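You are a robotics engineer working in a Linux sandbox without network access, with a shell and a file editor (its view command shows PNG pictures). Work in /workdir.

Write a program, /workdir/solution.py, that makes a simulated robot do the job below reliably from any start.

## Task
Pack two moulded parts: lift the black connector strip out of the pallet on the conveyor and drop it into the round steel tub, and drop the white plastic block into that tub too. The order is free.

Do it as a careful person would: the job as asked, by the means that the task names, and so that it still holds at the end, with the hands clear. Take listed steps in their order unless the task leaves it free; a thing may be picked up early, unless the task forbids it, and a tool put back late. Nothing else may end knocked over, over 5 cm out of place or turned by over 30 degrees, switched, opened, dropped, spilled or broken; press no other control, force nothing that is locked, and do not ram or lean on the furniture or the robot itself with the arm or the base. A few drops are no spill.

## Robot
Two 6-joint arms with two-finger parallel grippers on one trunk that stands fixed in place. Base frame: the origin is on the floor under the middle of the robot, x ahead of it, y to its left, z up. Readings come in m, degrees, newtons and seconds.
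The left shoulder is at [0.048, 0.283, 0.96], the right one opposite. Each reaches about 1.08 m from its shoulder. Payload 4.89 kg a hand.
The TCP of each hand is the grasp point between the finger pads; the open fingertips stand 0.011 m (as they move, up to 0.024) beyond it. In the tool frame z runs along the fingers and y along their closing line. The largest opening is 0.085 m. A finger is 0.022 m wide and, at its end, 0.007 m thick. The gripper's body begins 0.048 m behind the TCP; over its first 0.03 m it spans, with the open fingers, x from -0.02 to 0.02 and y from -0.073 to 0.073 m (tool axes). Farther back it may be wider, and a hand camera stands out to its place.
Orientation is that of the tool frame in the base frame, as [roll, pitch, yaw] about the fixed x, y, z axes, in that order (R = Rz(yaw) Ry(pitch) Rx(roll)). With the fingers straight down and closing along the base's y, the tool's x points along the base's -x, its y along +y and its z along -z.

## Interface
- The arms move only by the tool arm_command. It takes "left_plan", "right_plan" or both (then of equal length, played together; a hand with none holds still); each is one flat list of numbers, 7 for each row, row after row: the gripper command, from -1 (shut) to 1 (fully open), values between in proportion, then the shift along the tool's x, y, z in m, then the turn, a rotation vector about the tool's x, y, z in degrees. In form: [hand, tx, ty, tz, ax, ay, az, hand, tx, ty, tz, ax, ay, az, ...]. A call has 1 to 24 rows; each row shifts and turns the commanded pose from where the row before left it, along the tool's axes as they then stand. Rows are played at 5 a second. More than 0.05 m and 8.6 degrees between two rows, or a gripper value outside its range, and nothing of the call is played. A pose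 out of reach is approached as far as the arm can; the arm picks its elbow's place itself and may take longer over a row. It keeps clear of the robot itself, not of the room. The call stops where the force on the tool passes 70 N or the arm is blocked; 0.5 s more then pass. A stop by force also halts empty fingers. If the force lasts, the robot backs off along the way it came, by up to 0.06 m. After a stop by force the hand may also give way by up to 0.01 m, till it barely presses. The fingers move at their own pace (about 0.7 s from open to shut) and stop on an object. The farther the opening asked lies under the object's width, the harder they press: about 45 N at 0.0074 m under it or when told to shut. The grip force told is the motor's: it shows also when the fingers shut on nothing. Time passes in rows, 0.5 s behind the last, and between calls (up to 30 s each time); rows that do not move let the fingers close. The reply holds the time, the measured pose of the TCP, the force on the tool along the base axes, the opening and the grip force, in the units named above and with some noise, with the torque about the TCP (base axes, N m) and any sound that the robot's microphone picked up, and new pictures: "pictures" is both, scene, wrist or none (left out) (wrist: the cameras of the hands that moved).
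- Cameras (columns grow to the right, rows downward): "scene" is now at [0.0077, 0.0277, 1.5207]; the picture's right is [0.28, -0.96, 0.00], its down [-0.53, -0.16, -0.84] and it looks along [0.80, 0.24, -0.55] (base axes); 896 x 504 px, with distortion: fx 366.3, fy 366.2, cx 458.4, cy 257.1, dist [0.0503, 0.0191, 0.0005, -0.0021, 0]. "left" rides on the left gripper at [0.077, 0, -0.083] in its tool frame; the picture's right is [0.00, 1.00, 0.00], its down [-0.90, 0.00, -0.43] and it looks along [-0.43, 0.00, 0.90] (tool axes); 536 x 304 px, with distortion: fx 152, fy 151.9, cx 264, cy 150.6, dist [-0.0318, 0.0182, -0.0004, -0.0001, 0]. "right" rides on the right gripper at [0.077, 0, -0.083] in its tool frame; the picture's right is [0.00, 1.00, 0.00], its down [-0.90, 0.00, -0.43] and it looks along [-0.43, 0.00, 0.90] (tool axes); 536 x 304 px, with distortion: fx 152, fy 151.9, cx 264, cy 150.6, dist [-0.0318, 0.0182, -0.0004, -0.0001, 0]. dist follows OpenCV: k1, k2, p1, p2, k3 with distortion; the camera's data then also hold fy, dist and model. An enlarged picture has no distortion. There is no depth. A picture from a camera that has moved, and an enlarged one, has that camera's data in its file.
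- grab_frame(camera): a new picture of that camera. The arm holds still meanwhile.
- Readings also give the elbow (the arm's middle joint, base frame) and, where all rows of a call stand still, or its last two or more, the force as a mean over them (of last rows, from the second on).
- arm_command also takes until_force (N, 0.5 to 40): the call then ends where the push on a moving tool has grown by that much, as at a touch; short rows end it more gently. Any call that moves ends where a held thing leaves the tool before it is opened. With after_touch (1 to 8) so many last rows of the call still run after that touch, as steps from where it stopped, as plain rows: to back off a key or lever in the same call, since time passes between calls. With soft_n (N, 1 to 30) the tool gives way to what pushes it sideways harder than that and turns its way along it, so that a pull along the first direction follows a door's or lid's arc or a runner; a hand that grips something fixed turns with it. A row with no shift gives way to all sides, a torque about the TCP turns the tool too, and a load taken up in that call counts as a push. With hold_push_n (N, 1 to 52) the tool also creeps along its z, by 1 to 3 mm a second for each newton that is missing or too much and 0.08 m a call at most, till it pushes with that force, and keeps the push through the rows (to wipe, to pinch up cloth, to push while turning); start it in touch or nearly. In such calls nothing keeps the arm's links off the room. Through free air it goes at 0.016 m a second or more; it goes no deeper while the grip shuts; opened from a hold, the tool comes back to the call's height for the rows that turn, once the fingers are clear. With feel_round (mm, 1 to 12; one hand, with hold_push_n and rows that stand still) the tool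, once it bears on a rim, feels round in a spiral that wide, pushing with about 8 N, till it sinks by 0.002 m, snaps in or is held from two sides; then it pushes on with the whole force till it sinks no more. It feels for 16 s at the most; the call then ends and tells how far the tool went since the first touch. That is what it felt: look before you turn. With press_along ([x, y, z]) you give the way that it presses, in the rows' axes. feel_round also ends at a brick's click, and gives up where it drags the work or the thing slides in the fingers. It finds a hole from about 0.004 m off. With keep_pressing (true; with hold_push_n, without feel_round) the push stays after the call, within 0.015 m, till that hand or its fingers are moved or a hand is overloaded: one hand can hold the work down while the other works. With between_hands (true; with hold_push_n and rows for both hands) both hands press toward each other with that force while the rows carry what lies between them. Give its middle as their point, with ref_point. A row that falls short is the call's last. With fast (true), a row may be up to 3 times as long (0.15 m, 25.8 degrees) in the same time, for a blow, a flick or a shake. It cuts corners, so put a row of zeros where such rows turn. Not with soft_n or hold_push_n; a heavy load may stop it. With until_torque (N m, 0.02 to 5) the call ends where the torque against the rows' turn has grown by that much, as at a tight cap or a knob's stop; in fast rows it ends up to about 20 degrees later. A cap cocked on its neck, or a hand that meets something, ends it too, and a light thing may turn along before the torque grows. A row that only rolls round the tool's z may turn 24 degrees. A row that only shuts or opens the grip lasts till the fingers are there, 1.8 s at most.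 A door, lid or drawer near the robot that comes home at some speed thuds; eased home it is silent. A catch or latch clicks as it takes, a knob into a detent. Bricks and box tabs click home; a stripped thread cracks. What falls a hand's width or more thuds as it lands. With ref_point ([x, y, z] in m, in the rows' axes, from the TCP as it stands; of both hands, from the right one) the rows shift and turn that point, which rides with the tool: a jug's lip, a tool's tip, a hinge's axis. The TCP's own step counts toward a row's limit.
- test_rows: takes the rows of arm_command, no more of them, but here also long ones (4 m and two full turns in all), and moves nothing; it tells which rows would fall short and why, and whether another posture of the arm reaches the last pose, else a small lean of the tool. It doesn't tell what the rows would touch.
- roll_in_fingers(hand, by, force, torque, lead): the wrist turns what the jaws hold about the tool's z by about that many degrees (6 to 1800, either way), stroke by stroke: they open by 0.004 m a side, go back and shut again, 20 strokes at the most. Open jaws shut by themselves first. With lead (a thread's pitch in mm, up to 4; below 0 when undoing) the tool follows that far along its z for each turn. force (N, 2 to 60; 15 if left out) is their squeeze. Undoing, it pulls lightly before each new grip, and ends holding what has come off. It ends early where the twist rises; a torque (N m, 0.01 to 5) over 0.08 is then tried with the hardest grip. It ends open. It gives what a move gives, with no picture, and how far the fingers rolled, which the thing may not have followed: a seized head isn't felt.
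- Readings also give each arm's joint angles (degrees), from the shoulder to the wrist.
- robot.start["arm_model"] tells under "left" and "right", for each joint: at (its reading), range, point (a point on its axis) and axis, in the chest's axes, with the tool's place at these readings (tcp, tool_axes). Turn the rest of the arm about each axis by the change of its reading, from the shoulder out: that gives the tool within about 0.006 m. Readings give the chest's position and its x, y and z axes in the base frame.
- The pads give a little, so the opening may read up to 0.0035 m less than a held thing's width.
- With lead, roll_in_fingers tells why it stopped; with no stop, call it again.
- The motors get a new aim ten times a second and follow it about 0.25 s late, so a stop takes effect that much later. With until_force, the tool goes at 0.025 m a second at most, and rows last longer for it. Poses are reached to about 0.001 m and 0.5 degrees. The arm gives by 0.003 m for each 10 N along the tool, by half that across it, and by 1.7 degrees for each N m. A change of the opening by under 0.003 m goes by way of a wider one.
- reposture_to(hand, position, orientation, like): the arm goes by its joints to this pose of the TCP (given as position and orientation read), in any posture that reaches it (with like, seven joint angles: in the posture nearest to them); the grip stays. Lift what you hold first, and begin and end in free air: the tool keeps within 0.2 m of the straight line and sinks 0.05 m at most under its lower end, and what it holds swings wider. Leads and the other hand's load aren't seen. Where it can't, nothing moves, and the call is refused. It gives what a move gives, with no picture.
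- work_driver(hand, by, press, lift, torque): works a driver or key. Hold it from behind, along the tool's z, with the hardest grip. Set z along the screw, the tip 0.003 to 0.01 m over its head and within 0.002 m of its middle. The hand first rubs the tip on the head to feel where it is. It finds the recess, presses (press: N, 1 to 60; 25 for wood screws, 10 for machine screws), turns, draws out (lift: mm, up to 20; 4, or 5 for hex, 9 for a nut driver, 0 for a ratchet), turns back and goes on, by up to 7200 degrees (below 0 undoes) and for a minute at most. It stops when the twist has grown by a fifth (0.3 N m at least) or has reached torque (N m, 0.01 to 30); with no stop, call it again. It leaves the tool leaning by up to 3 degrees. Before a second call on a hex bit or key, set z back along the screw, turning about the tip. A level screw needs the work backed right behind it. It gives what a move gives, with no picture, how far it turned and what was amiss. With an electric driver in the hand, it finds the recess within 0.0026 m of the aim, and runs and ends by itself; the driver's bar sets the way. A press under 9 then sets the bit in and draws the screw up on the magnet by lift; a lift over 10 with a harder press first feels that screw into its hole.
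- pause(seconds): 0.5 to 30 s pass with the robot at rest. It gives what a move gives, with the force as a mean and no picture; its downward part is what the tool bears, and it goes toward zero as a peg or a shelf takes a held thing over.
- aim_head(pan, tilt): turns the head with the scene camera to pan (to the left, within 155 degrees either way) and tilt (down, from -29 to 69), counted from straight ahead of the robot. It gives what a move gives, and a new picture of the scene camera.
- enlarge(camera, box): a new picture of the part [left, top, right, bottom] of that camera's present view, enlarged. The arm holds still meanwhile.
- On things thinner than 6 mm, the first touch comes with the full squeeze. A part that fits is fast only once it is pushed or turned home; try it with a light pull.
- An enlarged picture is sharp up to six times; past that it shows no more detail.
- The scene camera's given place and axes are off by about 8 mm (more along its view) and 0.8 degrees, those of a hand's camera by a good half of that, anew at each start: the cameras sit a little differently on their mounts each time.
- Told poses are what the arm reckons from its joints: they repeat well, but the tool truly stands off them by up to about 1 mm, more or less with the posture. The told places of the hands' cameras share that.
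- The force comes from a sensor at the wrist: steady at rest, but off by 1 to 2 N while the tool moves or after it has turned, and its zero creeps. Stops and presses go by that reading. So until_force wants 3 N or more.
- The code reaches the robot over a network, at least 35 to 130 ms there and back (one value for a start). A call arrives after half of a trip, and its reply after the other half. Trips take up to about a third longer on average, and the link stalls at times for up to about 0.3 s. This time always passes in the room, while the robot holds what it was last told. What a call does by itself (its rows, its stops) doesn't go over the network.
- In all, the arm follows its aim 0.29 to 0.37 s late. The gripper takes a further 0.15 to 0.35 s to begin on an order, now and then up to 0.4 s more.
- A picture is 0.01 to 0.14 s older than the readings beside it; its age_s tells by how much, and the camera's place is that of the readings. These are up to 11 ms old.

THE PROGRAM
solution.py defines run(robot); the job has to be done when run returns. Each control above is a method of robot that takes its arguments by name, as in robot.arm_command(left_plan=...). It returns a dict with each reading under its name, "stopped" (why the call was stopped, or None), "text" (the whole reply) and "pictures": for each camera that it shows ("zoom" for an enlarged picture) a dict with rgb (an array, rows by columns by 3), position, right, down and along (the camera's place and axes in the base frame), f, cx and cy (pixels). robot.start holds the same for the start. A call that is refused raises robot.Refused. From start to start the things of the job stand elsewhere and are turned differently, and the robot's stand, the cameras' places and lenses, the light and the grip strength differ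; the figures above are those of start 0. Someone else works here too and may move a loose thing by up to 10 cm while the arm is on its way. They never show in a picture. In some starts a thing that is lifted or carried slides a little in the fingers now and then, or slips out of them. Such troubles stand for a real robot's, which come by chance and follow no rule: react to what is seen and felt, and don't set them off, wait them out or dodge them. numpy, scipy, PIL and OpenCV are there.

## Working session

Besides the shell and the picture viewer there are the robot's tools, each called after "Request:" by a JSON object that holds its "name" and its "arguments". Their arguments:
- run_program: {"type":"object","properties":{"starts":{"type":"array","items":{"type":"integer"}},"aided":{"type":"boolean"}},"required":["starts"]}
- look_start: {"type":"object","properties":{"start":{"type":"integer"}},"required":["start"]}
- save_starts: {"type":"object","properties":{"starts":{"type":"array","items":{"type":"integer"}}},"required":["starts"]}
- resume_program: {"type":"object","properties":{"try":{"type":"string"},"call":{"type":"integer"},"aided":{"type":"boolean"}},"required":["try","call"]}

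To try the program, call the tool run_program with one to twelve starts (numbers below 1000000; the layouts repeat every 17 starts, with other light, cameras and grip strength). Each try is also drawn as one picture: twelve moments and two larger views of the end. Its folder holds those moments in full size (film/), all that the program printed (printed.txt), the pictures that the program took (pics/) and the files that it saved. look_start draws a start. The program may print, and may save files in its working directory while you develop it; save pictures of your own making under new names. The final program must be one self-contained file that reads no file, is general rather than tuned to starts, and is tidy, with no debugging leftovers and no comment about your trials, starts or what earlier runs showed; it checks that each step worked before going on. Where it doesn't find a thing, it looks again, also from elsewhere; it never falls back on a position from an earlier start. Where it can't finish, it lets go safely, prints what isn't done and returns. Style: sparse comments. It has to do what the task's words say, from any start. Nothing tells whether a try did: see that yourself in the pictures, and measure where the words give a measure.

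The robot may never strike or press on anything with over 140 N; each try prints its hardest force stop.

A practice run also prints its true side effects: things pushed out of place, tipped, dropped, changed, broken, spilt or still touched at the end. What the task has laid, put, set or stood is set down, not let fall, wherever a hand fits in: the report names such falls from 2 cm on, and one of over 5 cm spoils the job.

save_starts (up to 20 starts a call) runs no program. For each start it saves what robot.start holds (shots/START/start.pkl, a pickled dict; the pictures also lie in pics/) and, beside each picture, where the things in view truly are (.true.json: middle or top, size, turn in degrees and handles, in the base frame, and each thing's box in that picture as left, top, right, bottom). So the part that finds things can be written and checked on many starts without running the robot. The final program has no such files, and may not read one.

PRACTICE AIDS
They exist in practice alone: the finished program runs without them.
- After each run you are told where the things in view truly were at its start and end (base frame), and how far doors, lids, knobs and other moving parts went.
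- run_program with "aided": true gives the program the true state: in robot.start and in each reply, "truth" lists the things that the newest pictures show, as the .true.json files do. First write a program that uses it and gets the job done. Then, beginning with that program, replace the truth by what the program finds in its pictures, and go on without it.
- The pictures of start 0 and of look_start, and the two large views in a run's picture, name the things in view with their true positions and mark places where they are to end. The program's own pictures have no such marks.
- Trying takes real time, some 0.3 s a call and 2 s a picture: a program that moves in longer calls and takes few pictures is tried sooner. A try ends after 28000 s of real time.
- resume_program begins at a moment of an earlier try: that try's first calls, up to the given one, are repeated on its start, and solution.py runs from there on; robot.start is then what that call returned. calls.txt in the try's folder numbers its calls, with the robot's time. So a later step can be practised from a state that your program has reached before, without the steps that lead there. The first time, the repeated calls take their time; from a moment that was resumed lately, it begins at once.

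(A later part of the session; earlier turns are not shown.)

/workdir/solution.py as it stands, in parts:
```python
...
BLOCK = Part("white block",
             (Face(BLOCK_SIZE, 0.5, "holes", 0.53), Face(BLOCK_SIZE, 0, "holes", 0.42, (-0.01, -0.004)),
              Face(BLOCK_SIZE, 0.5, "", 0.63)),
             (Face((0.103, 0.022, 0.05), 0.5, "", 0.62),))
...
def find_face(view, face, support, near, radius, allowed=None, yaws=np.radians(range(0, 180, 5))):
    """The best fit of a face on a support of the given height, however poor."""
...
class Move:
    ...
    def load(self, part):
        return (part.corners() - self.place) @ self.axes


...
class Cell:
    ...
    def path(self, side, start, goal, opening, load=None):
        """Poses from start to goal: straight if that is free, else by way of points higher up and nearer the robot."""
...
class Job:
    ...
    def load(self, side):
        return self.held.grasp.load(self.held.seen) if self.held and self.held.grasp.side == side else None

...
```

Request:
{"name": "run_program", "arguments": {"starts": [1000,1001,1002,1003,1004,1005,1006,1007,1008,1009,1010,1011]}}

```text
start 1000: the program ran to its end; ended at 123 s after 53 calls; force stops 0; side effects: none; picture: runs/011_start1000/film.png
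truly, at the start (base frame, m): connector strip middle [0.893, 0.341, 0.987], turned -180.0 degrees; steel rinse tub middle [0.817, 0.108, 0.838], turned -166.0 degrees; white nylon block middle [0.828, -0.129, 0.811], turned 125.0 degrees
truly, at the end (base frame, m): connector strip middle [0.819, 0.108, 0.833], turned -150.0 degrees; steel rinse tub middle [0.817, 0.108, 0.838], turned -166.0 degrees; white nylon block middle [0.818, 0.107, 0.815], turned 125.0 degrees; pressure knob middle [0.725, 0.635, 0.878], turned to 120.0 degrees (shut 0.0, open 240.0); air valve middle [0.725, 0.735, 0.874], turned to 90.0 degrees (shut 0.0, open 90.0)
truly, parts that move: pressure knob turns from 0 (shut) to 240 (open) degrees: 120 at the start, 120 to 120 on the way, 120 at the end; air valve turns from 0 (shut) to 90 (open) degrees: 90 at the start, 90 to 90 on the way, 90 at the end; emergency stop slides from 0 (shut) to 8 (open) mm: 0 at the start, 0 to 0 on the way, 0 at the end; speed dial turns from 0 (shut) to 180 (open) degrees: 90 at the start, 90 to 90 on the way, 90 at the end; index pin switch turns from 0 (shut) to 90 (open) degrees: 0 at the start, 0 to 0 on the way, 0 at the end; belt direction switch turns from 0 (shut) to 90 (open) degrees: 90 at the start, 90 to 90 on the way, 90 at the end; gauge needle turns from 0 (shut) to 270 (open) degrees: 135 at the start, 135 to 135 on the way, 135 at the end
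white block: in the tub
connector strip: in the tub

start 1001: the program ran to its end; ended at 125 s after 56 calls; force stops 0; side effects: none; picture: runs/011_start1001/film.png
truly, at the start (base frame, m): connector strip middle [0.843, 0.291, 0.987], turned -180.0 degrees; steel rinse tub middle [0.766, 0.01, 0.838], turned 70.0 degrees; white nylon block middle [0.831, -0.426, 0.811], turned -36.0 degrees; pressure knob middle [0.675, 0.585, 0.878], turned to 120.0 degrees (shut 0.0, open 240.0); air valve middle [0.675, 0.685, 0.874], turned to 90.0 degrees (shut 0.0, open 90.0)
truly, at the end (base frame, m): connector strip middle [0.765, 0.009, 0.833], turned -151.0 degrees; steel rinse tub middle [0.766, 0.01, 0.838], turned 70.0 degrees; white nylon block middle [0.765, 0.007, 0.815], turned -37.0 degrees; pressure knob middle [0.675, 0.585, 0.878], turned to 120.0 degrees (shut 0.0, open 240.0); air valve middle [0.675, 0.685, 0.874], turned to 90.0 degrees (shut 0.0, open 90.0)
truly, parts that move: pressure knob turns from 0 (shut) to 240 (open) degrees: 120 at the start, 120 to 120 on the way, 120 at the end; air valve turns from 0 (shut) to 90 (open) degrees: 90 at the start, 90 to 90 on the way, 90 at the end; emergency stop slides from 0 (shut) to 8 (open) mm: 0 at the start, 0 to 0 on the way, 0 at the end; speed dial turns from 0 (shut) to 180 (open) degrees: 90 at the start, 90 to 90 on the way, 90 at the end; right end switch plunger slides from 0 (shut) to 4 (open) mm: -0 at the start, -0 to -0 on the way, -0 at the end; index pin switch turns from 0 (shut) to 90 (open) degrees: 0 at the start, 0 to 0 on the way, 0 at the end; belt direction switch turns from 0 (shut) to 90 (open) degrees: 90 at the start, 90 to 90 on the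 way, 90 at the end; gauge needle turns from 0 (shut) to 270 (open) degrees: 135 at the start, 135 to 135 on the way, 135 at the end
white block: in the tub
connector strip: in the tub

start 1002: the program ran to its end; ended at 137 s after 61 calls; force stops 0; side effects: none; picture: runs/011_start1002/film.png
truly, at the start (base frame, m): connector strip middle [0.893, 0.291, 0.987], turned -180.0 degrees; steel rinse tub middle [0.76, -0.188, 0.838], turned 56.0 degrees; white nylon block middle [0.757, -0.399, 0.811], turned 111.0 degrees
truly, at the end (base frame, m): connector strip middle [0.763, -0.189, 0.833], turned -180.0 degrees; steel rinse tub middle [0.76, -0.188, 0.838], turned 56.0 degrees; white nylon block middle [0.762, -0.192, 0.815], turned 105.0 degrees; pressure knob middle [0.725, 0.585, 0.878], turned to 120.0 degrees (shut 0.0, open 240.0); air valve middle [0.725, 0.685, 0.874], turned to 90.0 degrees (shut 0.0, open 90.0)
truly, parts that move: pressure knob turns from 0 (shut) to 240 (open) degrees: 120 at the start, 120 to 120 on the way, 120 at the end; air valve turns from 0 (shut) to 90 (open) degrees: 90 at the start, 90 to 90 on the way, 90 at the end; emergency stop slides from 0 (shut) to 8 (open) mm: 0 at the start, 0 to 0 on the way, 0 at the end; speed dial turns from 0 (shut) to 180 (open) degrees: 90 at the start, 90 to 90 on the way, 90 at the end; index pin switch turns from 0 (shut) to 90 (open) degrees: 0 at the start, 0 to 0 on the way, 0 at the end; gauge needle turns from 0 (shut) to 270 (open) degrees: 135 at the start, 135 to 135 on the way, 135 at the end; belt direction switch turns from 0 (shut) to 90 (open) degrees: 90 at the start, 90 to 90 on the way, 90 at the end
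the fingers missed the white block
white block: in the tub
connector strip: in the tub

start 1003: the program ran to its end; ended at 170 s after 74 calls; force stops 0; side effects: none; picture: runs/011_start1003/film.png
truly, at the start (base frame, m): connector strip middle [0.892, 0.391, 0.987], turned -180.0 degrees; steel rinse tub middle [0.84, 0.108, 0.838], turned 173.0 degrees; white nylon block middle [0.914, -0.08, 0.811], turned 164.0 degrees
truly, at the end (base frame, m): connector strip middle [0.842, 0.104, 0.833], turned 180.0 degrees; steel rinse tub middle [0.84, 0.108, 0.838], turned 173.0 degrees; white nylon block middle [0.843, 0.104, 0.815], turned -164.0 degrees; pressure knob middle [0.725, 0.686, 0.878], turned to 120.0 degrees (shut 0.0, open 240.0)
truly, parts that move: pressure knob turns from 0 (shut) to 240 (open) degrees: 120 at the start, 120 to 120 on the way, 120 at the end; emergency stop slides from 0 (shut) to 8 (open) mm: 0 at the start, 0 to 0 on the way, 0 at the end; right end switch plunger slides from 0 (shut) to 4 (open) mm: -0 at the start, -0 to -0 on the way, -0 at the end; speed dial turns from 0 (shut) to 180 (open) degrees: 90 at the start, 90 to 90 on the way, 90 at the end; index pin switch turns from 0 (shut) to 90 (open) degrees: 0 at the start, 0 to 0 on the way, 0 at the end; air valve turns from 0 (shut) to 90 (open) degrees: 90 at the start, 90 to 90 on the way, 90 at the end; belt direction switch turns from 0 (shut) to 90 (open) degrees: 90 at the start, 90 to 90 on the way, 90 at the end; gauge needle turns from 0 (shut) to 270 (open) degrees: 135 at the start, 135 to 135 on the way, 135 at the end
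the fingers missed the white block
the white block slipped out of the fingers
white block: in the tub
connector strip: in the tub

start 1004: the program ran to its end; ended at 120 s after 53 calls; force stops 0; side effects: none; picture: runs/011_start1004/film.png
truly, at the start (base frame, m): connector strip middle [0.892, 0.391, 0.987], turned -180.0 degrees; steel rinse tub middle [0.862, 0.157, 0.838], turned -19.0 degrees; white nylon block middle [0.871, -0.117, 0.811], turned 140.0 degrees
truly, at the end (base frame, m): connector strip middle [0.864, 0.16, 0.833], turned 179.0 degrees; steel rinse tub middle [0.862, 0.157, 0.838], turned -19.0 degrees; white nylon block middle [0.864, 0.159, 0.815], turned 124.0 degrees; pressure knob middle [0.725, 0.686, 0.878], turned to 120.0 degrees (shut 0.0, open 240.0)
truly, parts that move: pressure knob turns from 0 (shut) to 240 (open) degrees: 120 at the start, 120 to 120 on the way, 120 at the end; emergency stop slides from 0 (shut) to 8 (open) mm: 0 at the start, 0 to 0 on the way, 0 at the end; gauge needle turns from 0 (shut) to 270 (open) degrees: 135 at the start, 135 to 135 on the way, 135 at the end; speed dial turns from 0 (shut) to 180 (open) degrees: 90 at the start, 90 to 90 on the way, 90 at the end; index pin switch turns from 0 (shut) to 90 (open) degrees: 0 at the start, 0 to 0 on the way, 0 at the end; air valve turns from 0 (shut) to 90 (open) degrees: 90 at the start, 90 to 90 on the way, 90 at the end; belt direction switch turns from 0 (shut) to 90 (open) degrees: 90 at the start, 90 to 90 on the way, 90 at the end
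white block: in the tub
connector strip: in the tub

start 1005: the program ran to its end; ended at 144 s after 64 calls; force stops 0; side effects: none; picture: runs/011_start1005/film.png
truly, at the start (base frame, m): connector strip middle [0.843, 0.191, 0.987], turned -180.0 degrees; steel rinse tub middle [0.72, -0.132, 0.838], turned 78.0 degrees; white nylon block middle [0.728, -0.321, 0.811], turned 76.0 degrees; workpiece pallet middle [0.85, 0.184, 0.959], turned 180.0 degrees
truly, at the end (base frame, m): connector strip middle [0.717, -0.136, 0.833], turned -164.0 degrees; steel rinse tub middle [0.72, -0.132, 0.838], turned 78.0 degrees; white nylon block middle [0.716, -0.135, 0.815], turned 106.0 degrees; air valve middle [0.675, 0.585, 0.874], turned to 90.0 degrees (shut 0.0, open 90.0); pressure knob middle [0.675, 0.485, 0.878], turned to 120.0 degrees (shut 0.0, open 240.0)
truly, parts that move: air valve turns from 0 (shut) to 90 (open) degrees: 90 at the start, 90 to 90 on the way, 90 at the end; pressure knob turns from 0 (shut) to 240 (open) degrees: 120 at the start, 120 to 120 on the way, 120 at the end; emergency stop slides from 0 (shut) to 8 (open) mm: 0 at the start, 0 to 0 on the way, 0 at the end; right end switch plunger slides from 0 (shut) to 4 (open) mm: -0 at the start, -0 to -0 on the way, -0 at the end; speed dial turns from 0 (shut) to 180 (open) degrees: 90 at the start, 90 to 90 on the way, 90 at the end; index pin switch turns from 0 (shut) to 90 (open) degrees: 0 at the start, 0 to 0 on the way, 0 at the end; belt direction switch turns from 0 (shut) to 90 (open) degrees: 90 at the start, 90 to 90 on the way, 90 at the end; gauge needle turns from 0 (shut) to 270 (open) degrees: 135 at the start, 135 to 135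 on the way, 135 at the end
the white block slipped out of the fingers
white block: in the tub
connector strip: in the tub

start 1006: the program ran to its end; ended at 118 s after 52 calls; force stops 0; side effects: none; picture: runs/011_start1006/film.png
truly, at the start (base frame, m): connector strip middle [0.892, 0.341, 0.987], turned -180.0 degrees; steel rinse tub middle [0.907, 0.01, 0.838], turned 118.0 degrees; white nylon block middle [0.673, -0.148, 0.811], turned 91.0 degrees
truly, at the end (base frame, m): connector strip middle [0.891, 0.043, 0.833], turned -143.0 degrees; steel rinse tub middle [0.907, 0.01, 0.838], turned 119.0 degrees; white nylon block middle [0.906, 0.01, 0.815], turned 151.0 degrees; pressure knob middle [0.725, 0.636, 0.878], turned to 120.0 degrees (shut 0.0, open 240.0); air valve middle [0.725, 0.735, 0.874], turned to 90.0 degrees (shut 0.0, open 90.0)
truly, parts that move: pressure knob turns from 0 (shut) to 240 (open) degrees: 120 at the start, 120 to 120 on the way, 120 at the end; air valve turns from 0 (shut) to 90 (open) degrees: 90 at the start, 90 to 90 on the way, 90 at the end; emergency stop slides from 0 (shut) to 8 (open) mm: 0 at the start, 0 to 0 on the way, 0 at the end; speed dial turns from 0 (shut) to 180 (open) degrees: 90 at the start, 90 to 90 on the way, 90 at the end; index pin switch turns from 0 (shut) to 90 (open) degrees: 0 at the start, 0 to 0 on the way, 0 at the end; belt direction switch turns from 0 (shut) to 90 (open) degrees: 90 at the start, 90 to 90 on the way, 90 at the end; gauge needle turns from 0 (shut) to 270 (open) degrees: 135 at the start, 135 to 135 on the way, 135 at the end
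the connector strip slipped out of the fingers
white block: in the tub
connector strip: in the tub

start 1007: the program ran to its end; ended at 197 s after 88 calls; force stops 0; side effects: none; picture: runs/011_start1007/film.png
truly, at the start (base frame, m): connector strip middle [0.843, 0.291, 0.987], turned -180.0 degrees; steel rinse tub middle [0.745, 0.036, 0.838], turned -38.0 degrees; white nylon block middle [0.886, -0.287, 0.811], turned 77.0 degrees; pressure knob middle [0.675, 0.585, 0.878], turned to 120.0 degrees (shut 0.0, open 240.0); air valve middle [0.675, 0.685, 0.874], turned to 90.0 degrees (shut 0.0, open 90.0)
truly, at the end (base frame, m): connector strip middle [0.746, 0.038, 0.833], turned -121.0 degrees; steel rinse tub middle [0.745, 0.036, 0.838], turned -38.0 degrees; white nylon block middle [0.745, 0.036, 0.815], turned 105.0 degrees; pressure knob middle [0.675, 0.585, 0.878], turned to 120.0 degrees (shut 0.0, open 240.0); air valve middle [0.675, 0.685, 0.874], turned to 90.0 degrees (shut 0.0, open 90.0)
truly, parts that move: pressure knob turns from 0 (shut) to 240 (open) degrees: 120 at the start, 120 to 120 on the way, 120 at the end; air valve turns from 0 (shut) to 90 (open) degrees: 90 at the start, 90 to 90 on the way, 90 at the end; emergency stop slides from 0 (shut) to 8 (open) mm: 0 at the start, 0 to 0 on the way, 0 at the end; speed dial turns from 0 (shut) to 180 (open) degrees: 90 at the start, 90 to 90 on the way, 90 at the end; right end switch plunger slides from 0 (shut) to 4 (open) mm: -0 at the start, -0 to -0 on the way, -0 at the end; index pin switch turns from 0 (shut) to 90 (open) degrees: 0 at the start, 0 to 0 on the way, 0 at the end; belt direction switch turns from 0 (shut) to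 90 (open) degrees: 90 at the start, 90 to 90 on the way, 90 at the end; gauge needle turns from 0 (shut) to 270 (open) degrees: 135 at the start, 135 to 135 on the way, 135 at the end
the white block slipped out of the fingers
the white block slipped out of the fingers
the white block slipped out of the fingers
white block: in the tub
connector strip: in the tub

start 1008: the program ran to its end; ended at 131 s after 59 calls; force stops 0; side effects: none; picture: runs/011_start1008/film.png
truly, at the start (base frame, m): connector strip middle [0.893, 0.391, 0.987], turned -180.0 degrees; steel rinse tub middle [0.927, 0.06, 0.838], turned 112.0 degrees; white nylon block middle [0.901, -0.29, 0.811], turned -100.0 degrees
truly, at the end (base frame, m): connector strip middle [0.931, 0.054, 0.833], turned -123.0 degrees; steel rinse tub middle [0.927, 0.06, 0.838], turned 112.0 degrees; white nylon block middle [0.931, 0.056, 0.815], turned -142.0 degrees; pressure knob middle [0.725, 0.685, 0.878], turned to 120.0 degrees (shut 0.0, open 240.0)
truly, parts that move: pressure knob turns from 0 (shut) to 240 (open) degrees: 120 at the start, 120 to 120 on the way, 120 at the end; emergency stop slides from 0 (shut) to 8 (open) mm: 0 at the start, 0 to 0 on the way, 0 at the end; speed dial turns from 0 (shut) to 180 (open) degrees: 90 at the start, 90 to 90 on the way, 90 at the end; index pin switch turns from 0 (shut) to 90 (open) degrees: 0 at the start, 0 to 0 on the way, 0 at the end; air valve turns from 0 (shut) to 90 (open) degrees: 90 at the start, 90 to 90 on the way, 90 at the end; belt direction switch turns from 0 (shut) to 90 (open) degrees: 90 at the start, 90 to 90 on the way, 90 at the end; gauge needle turns from 0 (shut) to 270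 (open) degrees: 135 at the start, 135 to 135 on the way, 135 at the end
white block: in the tub
connector strip: in the tub

start 1009: the program ran to its end; ended at 168 s after 70 calls; force stops 0; side effects: none; picture: runs/011_start1009/film.png
truly, at the start (base frame, m): connector strip middle [0.892, 0.391, 0.987], turned -180.0 degrees; steel rinse tub middle [0.945, 0.194, 0.838], turned -25.0 degrees; white nylon block middle [0.962, -0.145, 0.811], turned -143.0 degrees
truly, at the end (base frame, m): connector strip middle [0.942, 0.194, 0.833], turned -152.0 degrees; steel rinse tub middle [0.945, 0.194, 0.838], turned -25.0 degrees; white nylon block middle [0.941, 0.194, 0.815], turned 120.0 degrees; pressure knob middle [0.725, 0.686, 0.878], turned to 120.0 degrees (shut 0.0, open 240.0)
truly, parts that move: pressure knob turns from 0 (shut) to 240 (open) degrees: 120 at the start, 120 to 120 on the way, 120 at the end; emergency stop slides from 0 (shut) to 8 (open) mm: 0 at the start, 0 to 0 on the way, 0 at the end; speed dial turns from 0 (shut) to 180 (open) degrees: 90 at the start, 90 to 90 on the way, 90 at the end; index pin switch turns from 0 (shut) to 90 (open) degrees: 0 at the start, 0 to 0 on the way, 0 at the end; air valve turns from 0 (shut) to 90 (open) degrees: 90 at the start, 90 to 90 on the way, 90 at the end; belt direction switch turns from 0 (shut) to 90 (open) degrees: 90 at the start, 90 to 90 on the way, 90 at the end; gauge needle turns from 0 (shut) to 270 (open) degrees: 135 at the start, 135 to 135 on the way, 135 at the end
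white block: in the tub
connector strip: in the tub

start 1010: the program ran to its end; ended at 161 s after 74 calls; force stops 0; side effects: none; picture: runs/011_start1010/film.png
truly, at the start (base frame, m): connector strip middle [0.893, 0.341, 0.987], turned -180.0 degrees; steel rinse tub middle [0.912, 0.173, 0.838], turned -104.0 degrees; white nylon block middle [0.845, -0.239, 0.811], turned -129.0 degrees
truly, at the end (base frame, m): connector strip middle [0.914, 0.172, 0.833], turned -151.0 degrees; steel rinse tub middle [0.912, 0.173, 0.838], turned -104.0 degrees; white nylon block middle [0.913, 0.172, 0.815], turned 164.0 degrees; pressure knob middle [0.725, 0.635, 0.878], turned to 120.0 degrees (shut 0.0, open 240.0); air valve middle [0.725, 0.735, 0.874], turned to 90.0 degrees (shut 0.0, open 90.0)
truly, parts that move: pressure knob turns from 0 (shut) to 240 (open) degrees: 120 at the start, 120 to 120 on the way, 120 at the end; air valve turns from 0 (shut) to 90 (open) degrees: 90 at the start, 90 to 90 on the way, 90 at the end; emergency stop slides from 0 (shut) to 8 (open) mm: 0 at the start, 0 to 0 on the way, 0 at the end; right end switch plunger slides from 0 (shut) to 4 (open) mm: -0 at the start, -0 to -0 on the way, -0 at the end; speed dial turns from 0 (shut) to 180 (open) degrees: 90 at the start, 90 to 90 on the way, 90 at the end; index pin switch turns from 0 (shut) to 90 (open) degrees: 0 at the start, 0 to 0 on the way, 0 at the end; belt direction switch turns from 0 (shut) to 90 (open) degrees: 90 at the start, 90 to 90 on the way, 90 at the end; gauge needle turns from 0 (shut) to 270 (open) degrees: 135 at the start, 135 to 135 on the way, 135 at the end
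white block: in the tub
connector strip: in the tub

start 1011: the program ran to its end; ended at 135 s after 67 calls; force stops 0; side effects: none; picture: runs/011_start1011/film.png
truly, at the start (base frame, m): connector strip middle [0.842, 0.391, 0.987], turned -180.0 degrees; steel rinse tub middle [0.69, -0.197, 0.838], turned -141.0 degrees; white nylon block middle [0.759, -0.428, 0.811], turned -171.0 degrees; pressure knob middle [0.675, 0.686, 0.878], turned to 120.0 degrees (shut 0.0, open 240.0)
truly, at the end (base frame, m): connector strip middle [0.682, -0.202, 0.833], turned 139.0 degrees; steel rinse tub middle [0.69, -0.197, 0.838], turned -141.0 degrees; white nylon block middle [0.69, -0.201, 0.815], turned -172.0 degrees; pressure knob middle [0.675, 0.686, 0.878], turned to 120.0 degrees (shut 0.0, open 240.0); air valve middle [0.675, 0.785, 0.874], turned to 90.0 degrees (shut 0.0, open 90.0)
truly, parts that move: pressure knob turns from 0 (shut) to 240 (open) degrees: 120 at the start, 120 to 120 on the way, 120 at the end; air valve turns from 0 (shut) to 90 (open) degrees: 90 at the start, 90 to 90 on the way, 90 at the end; emergency stop slides from 0 (shut) to 8 (open) mm: 0 at the start, 0 to 0 on the way, 0 at the end; gauge needle turns from 0 (shut) to 270 (open) degrees: 135 at the start, 135 to 135 on the way, 135 at the end; speed dial turns from 0 (shut) to 180 (open) degrees: 90 at the start, 90 to 90 on the way, 90 at the end; index pin switch turns from 0 (shut) to 90 (open) degrees: 0 at the start, 0 to 0 on the way, 0 at the end; belt direction switch turns from 0 (shut) to 90 (open) degrees: 90 at the start, 90 to 90 on the way, 90 at the end
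the connector strip slipped out of the fingers
white block: in the tub
connector strip: in the tub
```

View /workdir/runs/011_start1007/film.png

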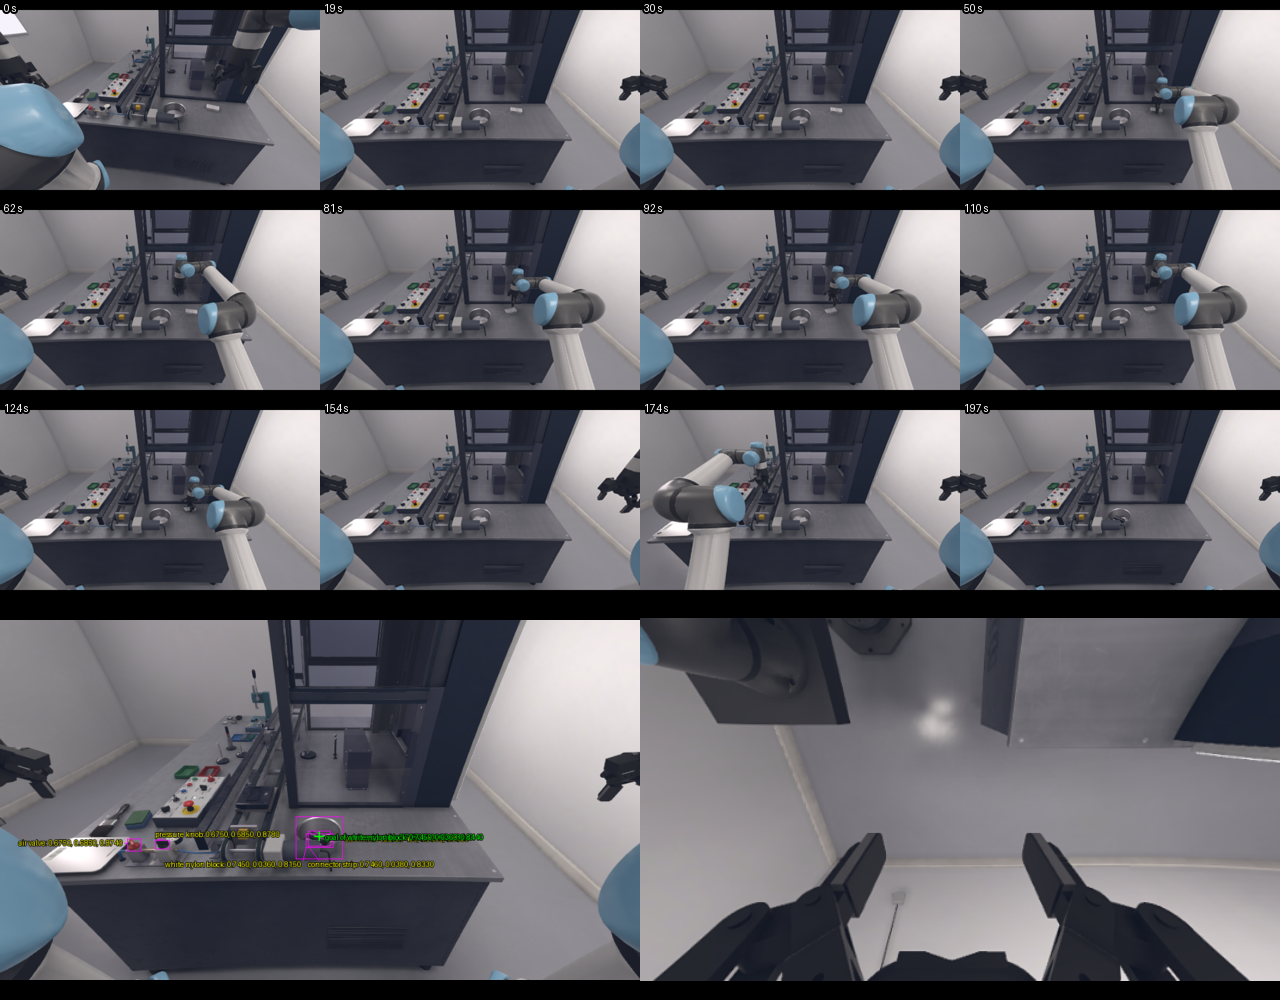

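```bash
cd /workdir; for s in 1002 1003 1007; do echo == $s; cut -c1-150 runs/011_start$s/calls.txt | sed -n 1,60p; ls runs/011_start$s/pics | grep png | tr '\n' ' '; done | head -220
```

```text
== 1002
1 4.2 s arm_command
2 4.3 s grab_frame
3 8.0 s arm_command
4 8.2 s grab_frame
5 9.5 s aim_head
6 9.6 s enlarge
7 14.5 s arm_command
8 14.6 s grab_frame
9 19.4 s arm_command
10 19.5 s enlarge
11 24.4 s arm_command
12 24.4 s grab_frame
13 29.3 s arm_command
14 29.3 s enlarge
15 36.7 s arm_command
16 36.7 s grab_frame
17 39.4 s arm_command
18 42.3 s arm_command
19 42.4 s grab_frame
20 46.8 s arm_command
21 48.7 s arm_command
22 51.6 s arm_command
23 52.9 s arm_command
24 53.0 s grab_frame
25 55.8 s arm_command
26 59.1 s arm_command
27 59.1 s grab_frame
28 63.9 s arm_command
29 64.1 s grab_frame
30 65.2 s arm_command
31 67.4 s arm_command
32 72.3 s arm_command
33 75.1 s arm_command
34 75.2 s grab_frame
35 79.6 s arm_command
36 80.9 s arm_command
37 82.8 s arm_command
38 86.3 s arm_command
39 87.6 s arm_command
40 87.7 s grab_frame
41 93.8 s arm_command
42 98.5 s arm_command
43 98.6 s grab_frame
44 101.2 s arm_command
45 102.7 s arm_command
46 102.8 s grab_frame
47 106.3 s arm_command
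48 106.3 s grab_frame
49 107.4 s arm_command
50 109.5 s arm_command
51 112.6 s arm_command
52 117.1 s arm_command
53 117.2 s grab_frame
54 121.1 s arm_command
55 122.6 s arm_command
56 124.3 s arm_command
57 126.6 s arm_command
58 128.8 s arm_command
59 128.8 s grab_frame
60 135.3 s arm_command
000_left.png 000_right.png 000_scene.png 002_left.png 005_right.png 006_scene.png 007_zoom.png 010_left.png 012_zoom.png 015_right.png 017_zoom.png 020_right.png 024_right.png 030_right.png 034_right.png 037_right.png 043_right.png 051_right.png 055_left.png 059_left.png 061_left.png 068_left.png 075_left.png == 1003
1 3.7 s arm_command
2 3.8 s grab_frame
3 8.1 s arm_command
4 8.2 s grab_frame
5 9.7 s aim_head
6 9.8 s enlarge
7 14.8 s arm_command
8 14.9 s grab_frame
9 19.7 s arm_command
10 19.8 s enlarge
11 25.6 s arm_command
12 25.7 s grab_frame
13 31.4 s arm_command
14 31.5 s enlarge
15 41.4 s arm_command
16 42.5 s arm_command
17 42.6 s grab_frame
18 46.0 s arm_command
19 48.4 s arm_command
20 48.5 s grab_frame
21 53.3 s arm_command
22 55.3 s arm_command
23 57.9 s arm_command
24 59.2 s arm_command
25 59.4 s grab_frame
26 61.9 s arm_command
27 67.4 s arm_command
28 67.5 s grab_frame
29 72.3 s arm_command
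30 72.5 s grab_frame
31 73.6 s arm_command
32 75.8 s arm_command
33 80.3 s arm_command
34 82.7 s arm_command
35 88.3 s arm_command
36 90.0 s arm_command
37 90.2 s grab_frame
38 92.7 s arm_command
39 95.2 s arm_command
40 95.3 s grab_frame
41 100.2 s arm_command
42 100.4 s grab_frame
43 101.5 s arm_command
44 103.8 s arm_command
45 108.2 s arm_command
46 110.4 s arm_command
47 110.6 s grab_frame
48 115.3 s arm_command
49 116.6 s arm_command
50 118.8 s arm_command
51 120.5 s arm_command
52 121.9 s arm_command
53 122.0 s grab_frame
54 128.6 s arm_command
55 130.4 s arm_command
56 134.8 s arm_command
57 134.9 s grab_frame
58 137.5 s arm_command
59 139.1 s arm_command
60 139.2 s grab_frame
000_left.png 000_right.png 000_scene.png 002_left.png 005_right.png 006_scene.png 007_zoom.png 010_left.png 012_zoom.png 016_left.png 019_zoom.png 023_right.png 027_right.png 033_right.png 038_right.png 040_right.png 050_right.png 054_right.png 057_right.png 063_right.png 071_right.png 076_left.png 080_left.png 082_left.png 088_left.png 095_left.png == 1007
1 3.6 s arm_command
2 3.7 s grab_frame
3 7.7 s arm_command
4 7.8 s grab_frame
5 9.0 s aim_head
6 9.2 s enlarge
7 13.9 s arm_command
8 14.0 s grab_frame
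9 18.7 s arm_command
10 18.8 s enlarge
11 24.5 s arm_command
12 24.6 s grab_frame
13 30.5 s arm_command
14 30.6 s enlarge
15 38.7 s arm_command
16 38.8 s grab_frame
17 40.9 s arm_command
18 44.2 s arm_command
19 44.3 s grab_frame
20 49.0 s arm_command
21 49.1 s grab_frame
22 50.2 s arm_command
23 52.3 s arm_command
24 56.6 s arm_command
25 59.2 s arm_command
26 61.8 s arm_command
27 63.5 s arm_command
28 63.5 s grab_frame
29 66.2 s arm_command
30 68.7 s arm_command
31 68.8 s grab_frame
32 73.4 s arm_command
33 73.5 s grab_frame
34 74.6 s arm_command
35 76.7 s arm_command
36 80.8 s arm_command
37 84.0 s arm_command
38 85.9 s arm_command
39 86.0 s grab_frame
40 88.0 s arm_command
41 91.7 s arm_command
42 91.8 s grab_frame
43 96.5 s arm_command
44 96.6 s grab_frame
45 97.7 s arm_command
46 99.6 s arm_command
47 104.7 s arm_command
48 108.5 s arm_command
49 110.3 s arm_command
50 110.5 s grab_frame
51 112.5 s arm_command
52 116.2 s arm_command
53 116.3 s grab_frame
54 120.9 s arm_command
55 121.0 s grab_frame
56 122.1 s arm_command
57 124.0 s arm_command
58 128.3 s arm_command
59 132.6 s arm_command
60 132.7 s grab_frame
000_left.png 000_right.png 000_scene.png 002_left.png 005_right.png 006_scene.png 007_zoom.png 009_left.png 012_zoom.png 015_left.png 018_zoom.png 021_right.png 025_right.png 027_right.png 037_right.png 041_right.png 043_right.png 052_right.png 056_right.png 058_right.png 067_right.png 071_right.png 073_right.png 080_right.png 087_right.png 092_left.png 096_left.png 098_left.png 104_left.png 111_left.png 
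```

```bash
cd /workdir; cat > /tmp/chk.py <<'EOF'
import sys,json,cv2,numpy as np
sys.path.insert(0,'/workdir')
import solution as S
rows=[]
for s,ns,near in ((1002,('020','024','030','034'),(0.757,-0.399)),(1003,('023','027','033','038'),(0.914,-0.08))):
    ims=[]
    for n in ns:
        p=f'runs/011_start{s}/pics/{n}_right'
        im=cv2.imread(p+'.png'); j=json.load(open(p+'.json'))
        v={k:(np.array(x) if isinstance(x,list) else x) for k,x in j.items()}; v['rgb']=im[...,::-1]
        r=S.find_face(v,S.BLOCK.faces[0],0.8,np.array([*near,0.8]),0.15)
        print(s,n,r.centre.round(4),round(np.degrees(r.yaw)),round(r.score,2),np.round(j['position'],3))
        ims.append(im)
    rows.append(np.hstack(ims[1:]))
cv2.imwrite('/tmp/a.png',np.vstack(rows))
EOF
python3 /tmp/chk.py; rm -rf __pycache__
```

```text
1002 020 [ 0.7535 -0.3982  0.811 ] 111 0.75 [ 0.715 -0.385  1.087]
1002 024 [ 0.7578 -0.3955  0.811 ] 111 0.76 [ 0.73  -0.33   0.996]
1002 030 [ 0.7006 -0.3779  0.811 ] 105 0.75 [ 0.733 -0.402  1.09 ]
1002 034 [ 0.7059 -0.3744  0.811 ] 105 0.74 [ 0.684 -0.306  0.994]
1003 023 [ 0.9147 -0.0812  0.811 ] 164 0.67 [ 0.816 -0.128  1.072]
1003 027 [ 0.9133 -0.0788  0.811 ] 164 0.53 [ 0.826 -0.057  0.983]
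1003 033 [ 0.973  -0.0337  0.811 ] 166 0.66 [ 0.821 -0.121  1.073]
1003 038 [ 0.9778 -0.035   0.811 ] 167 0.5 [ 0.994 -0.039  1.025]
```

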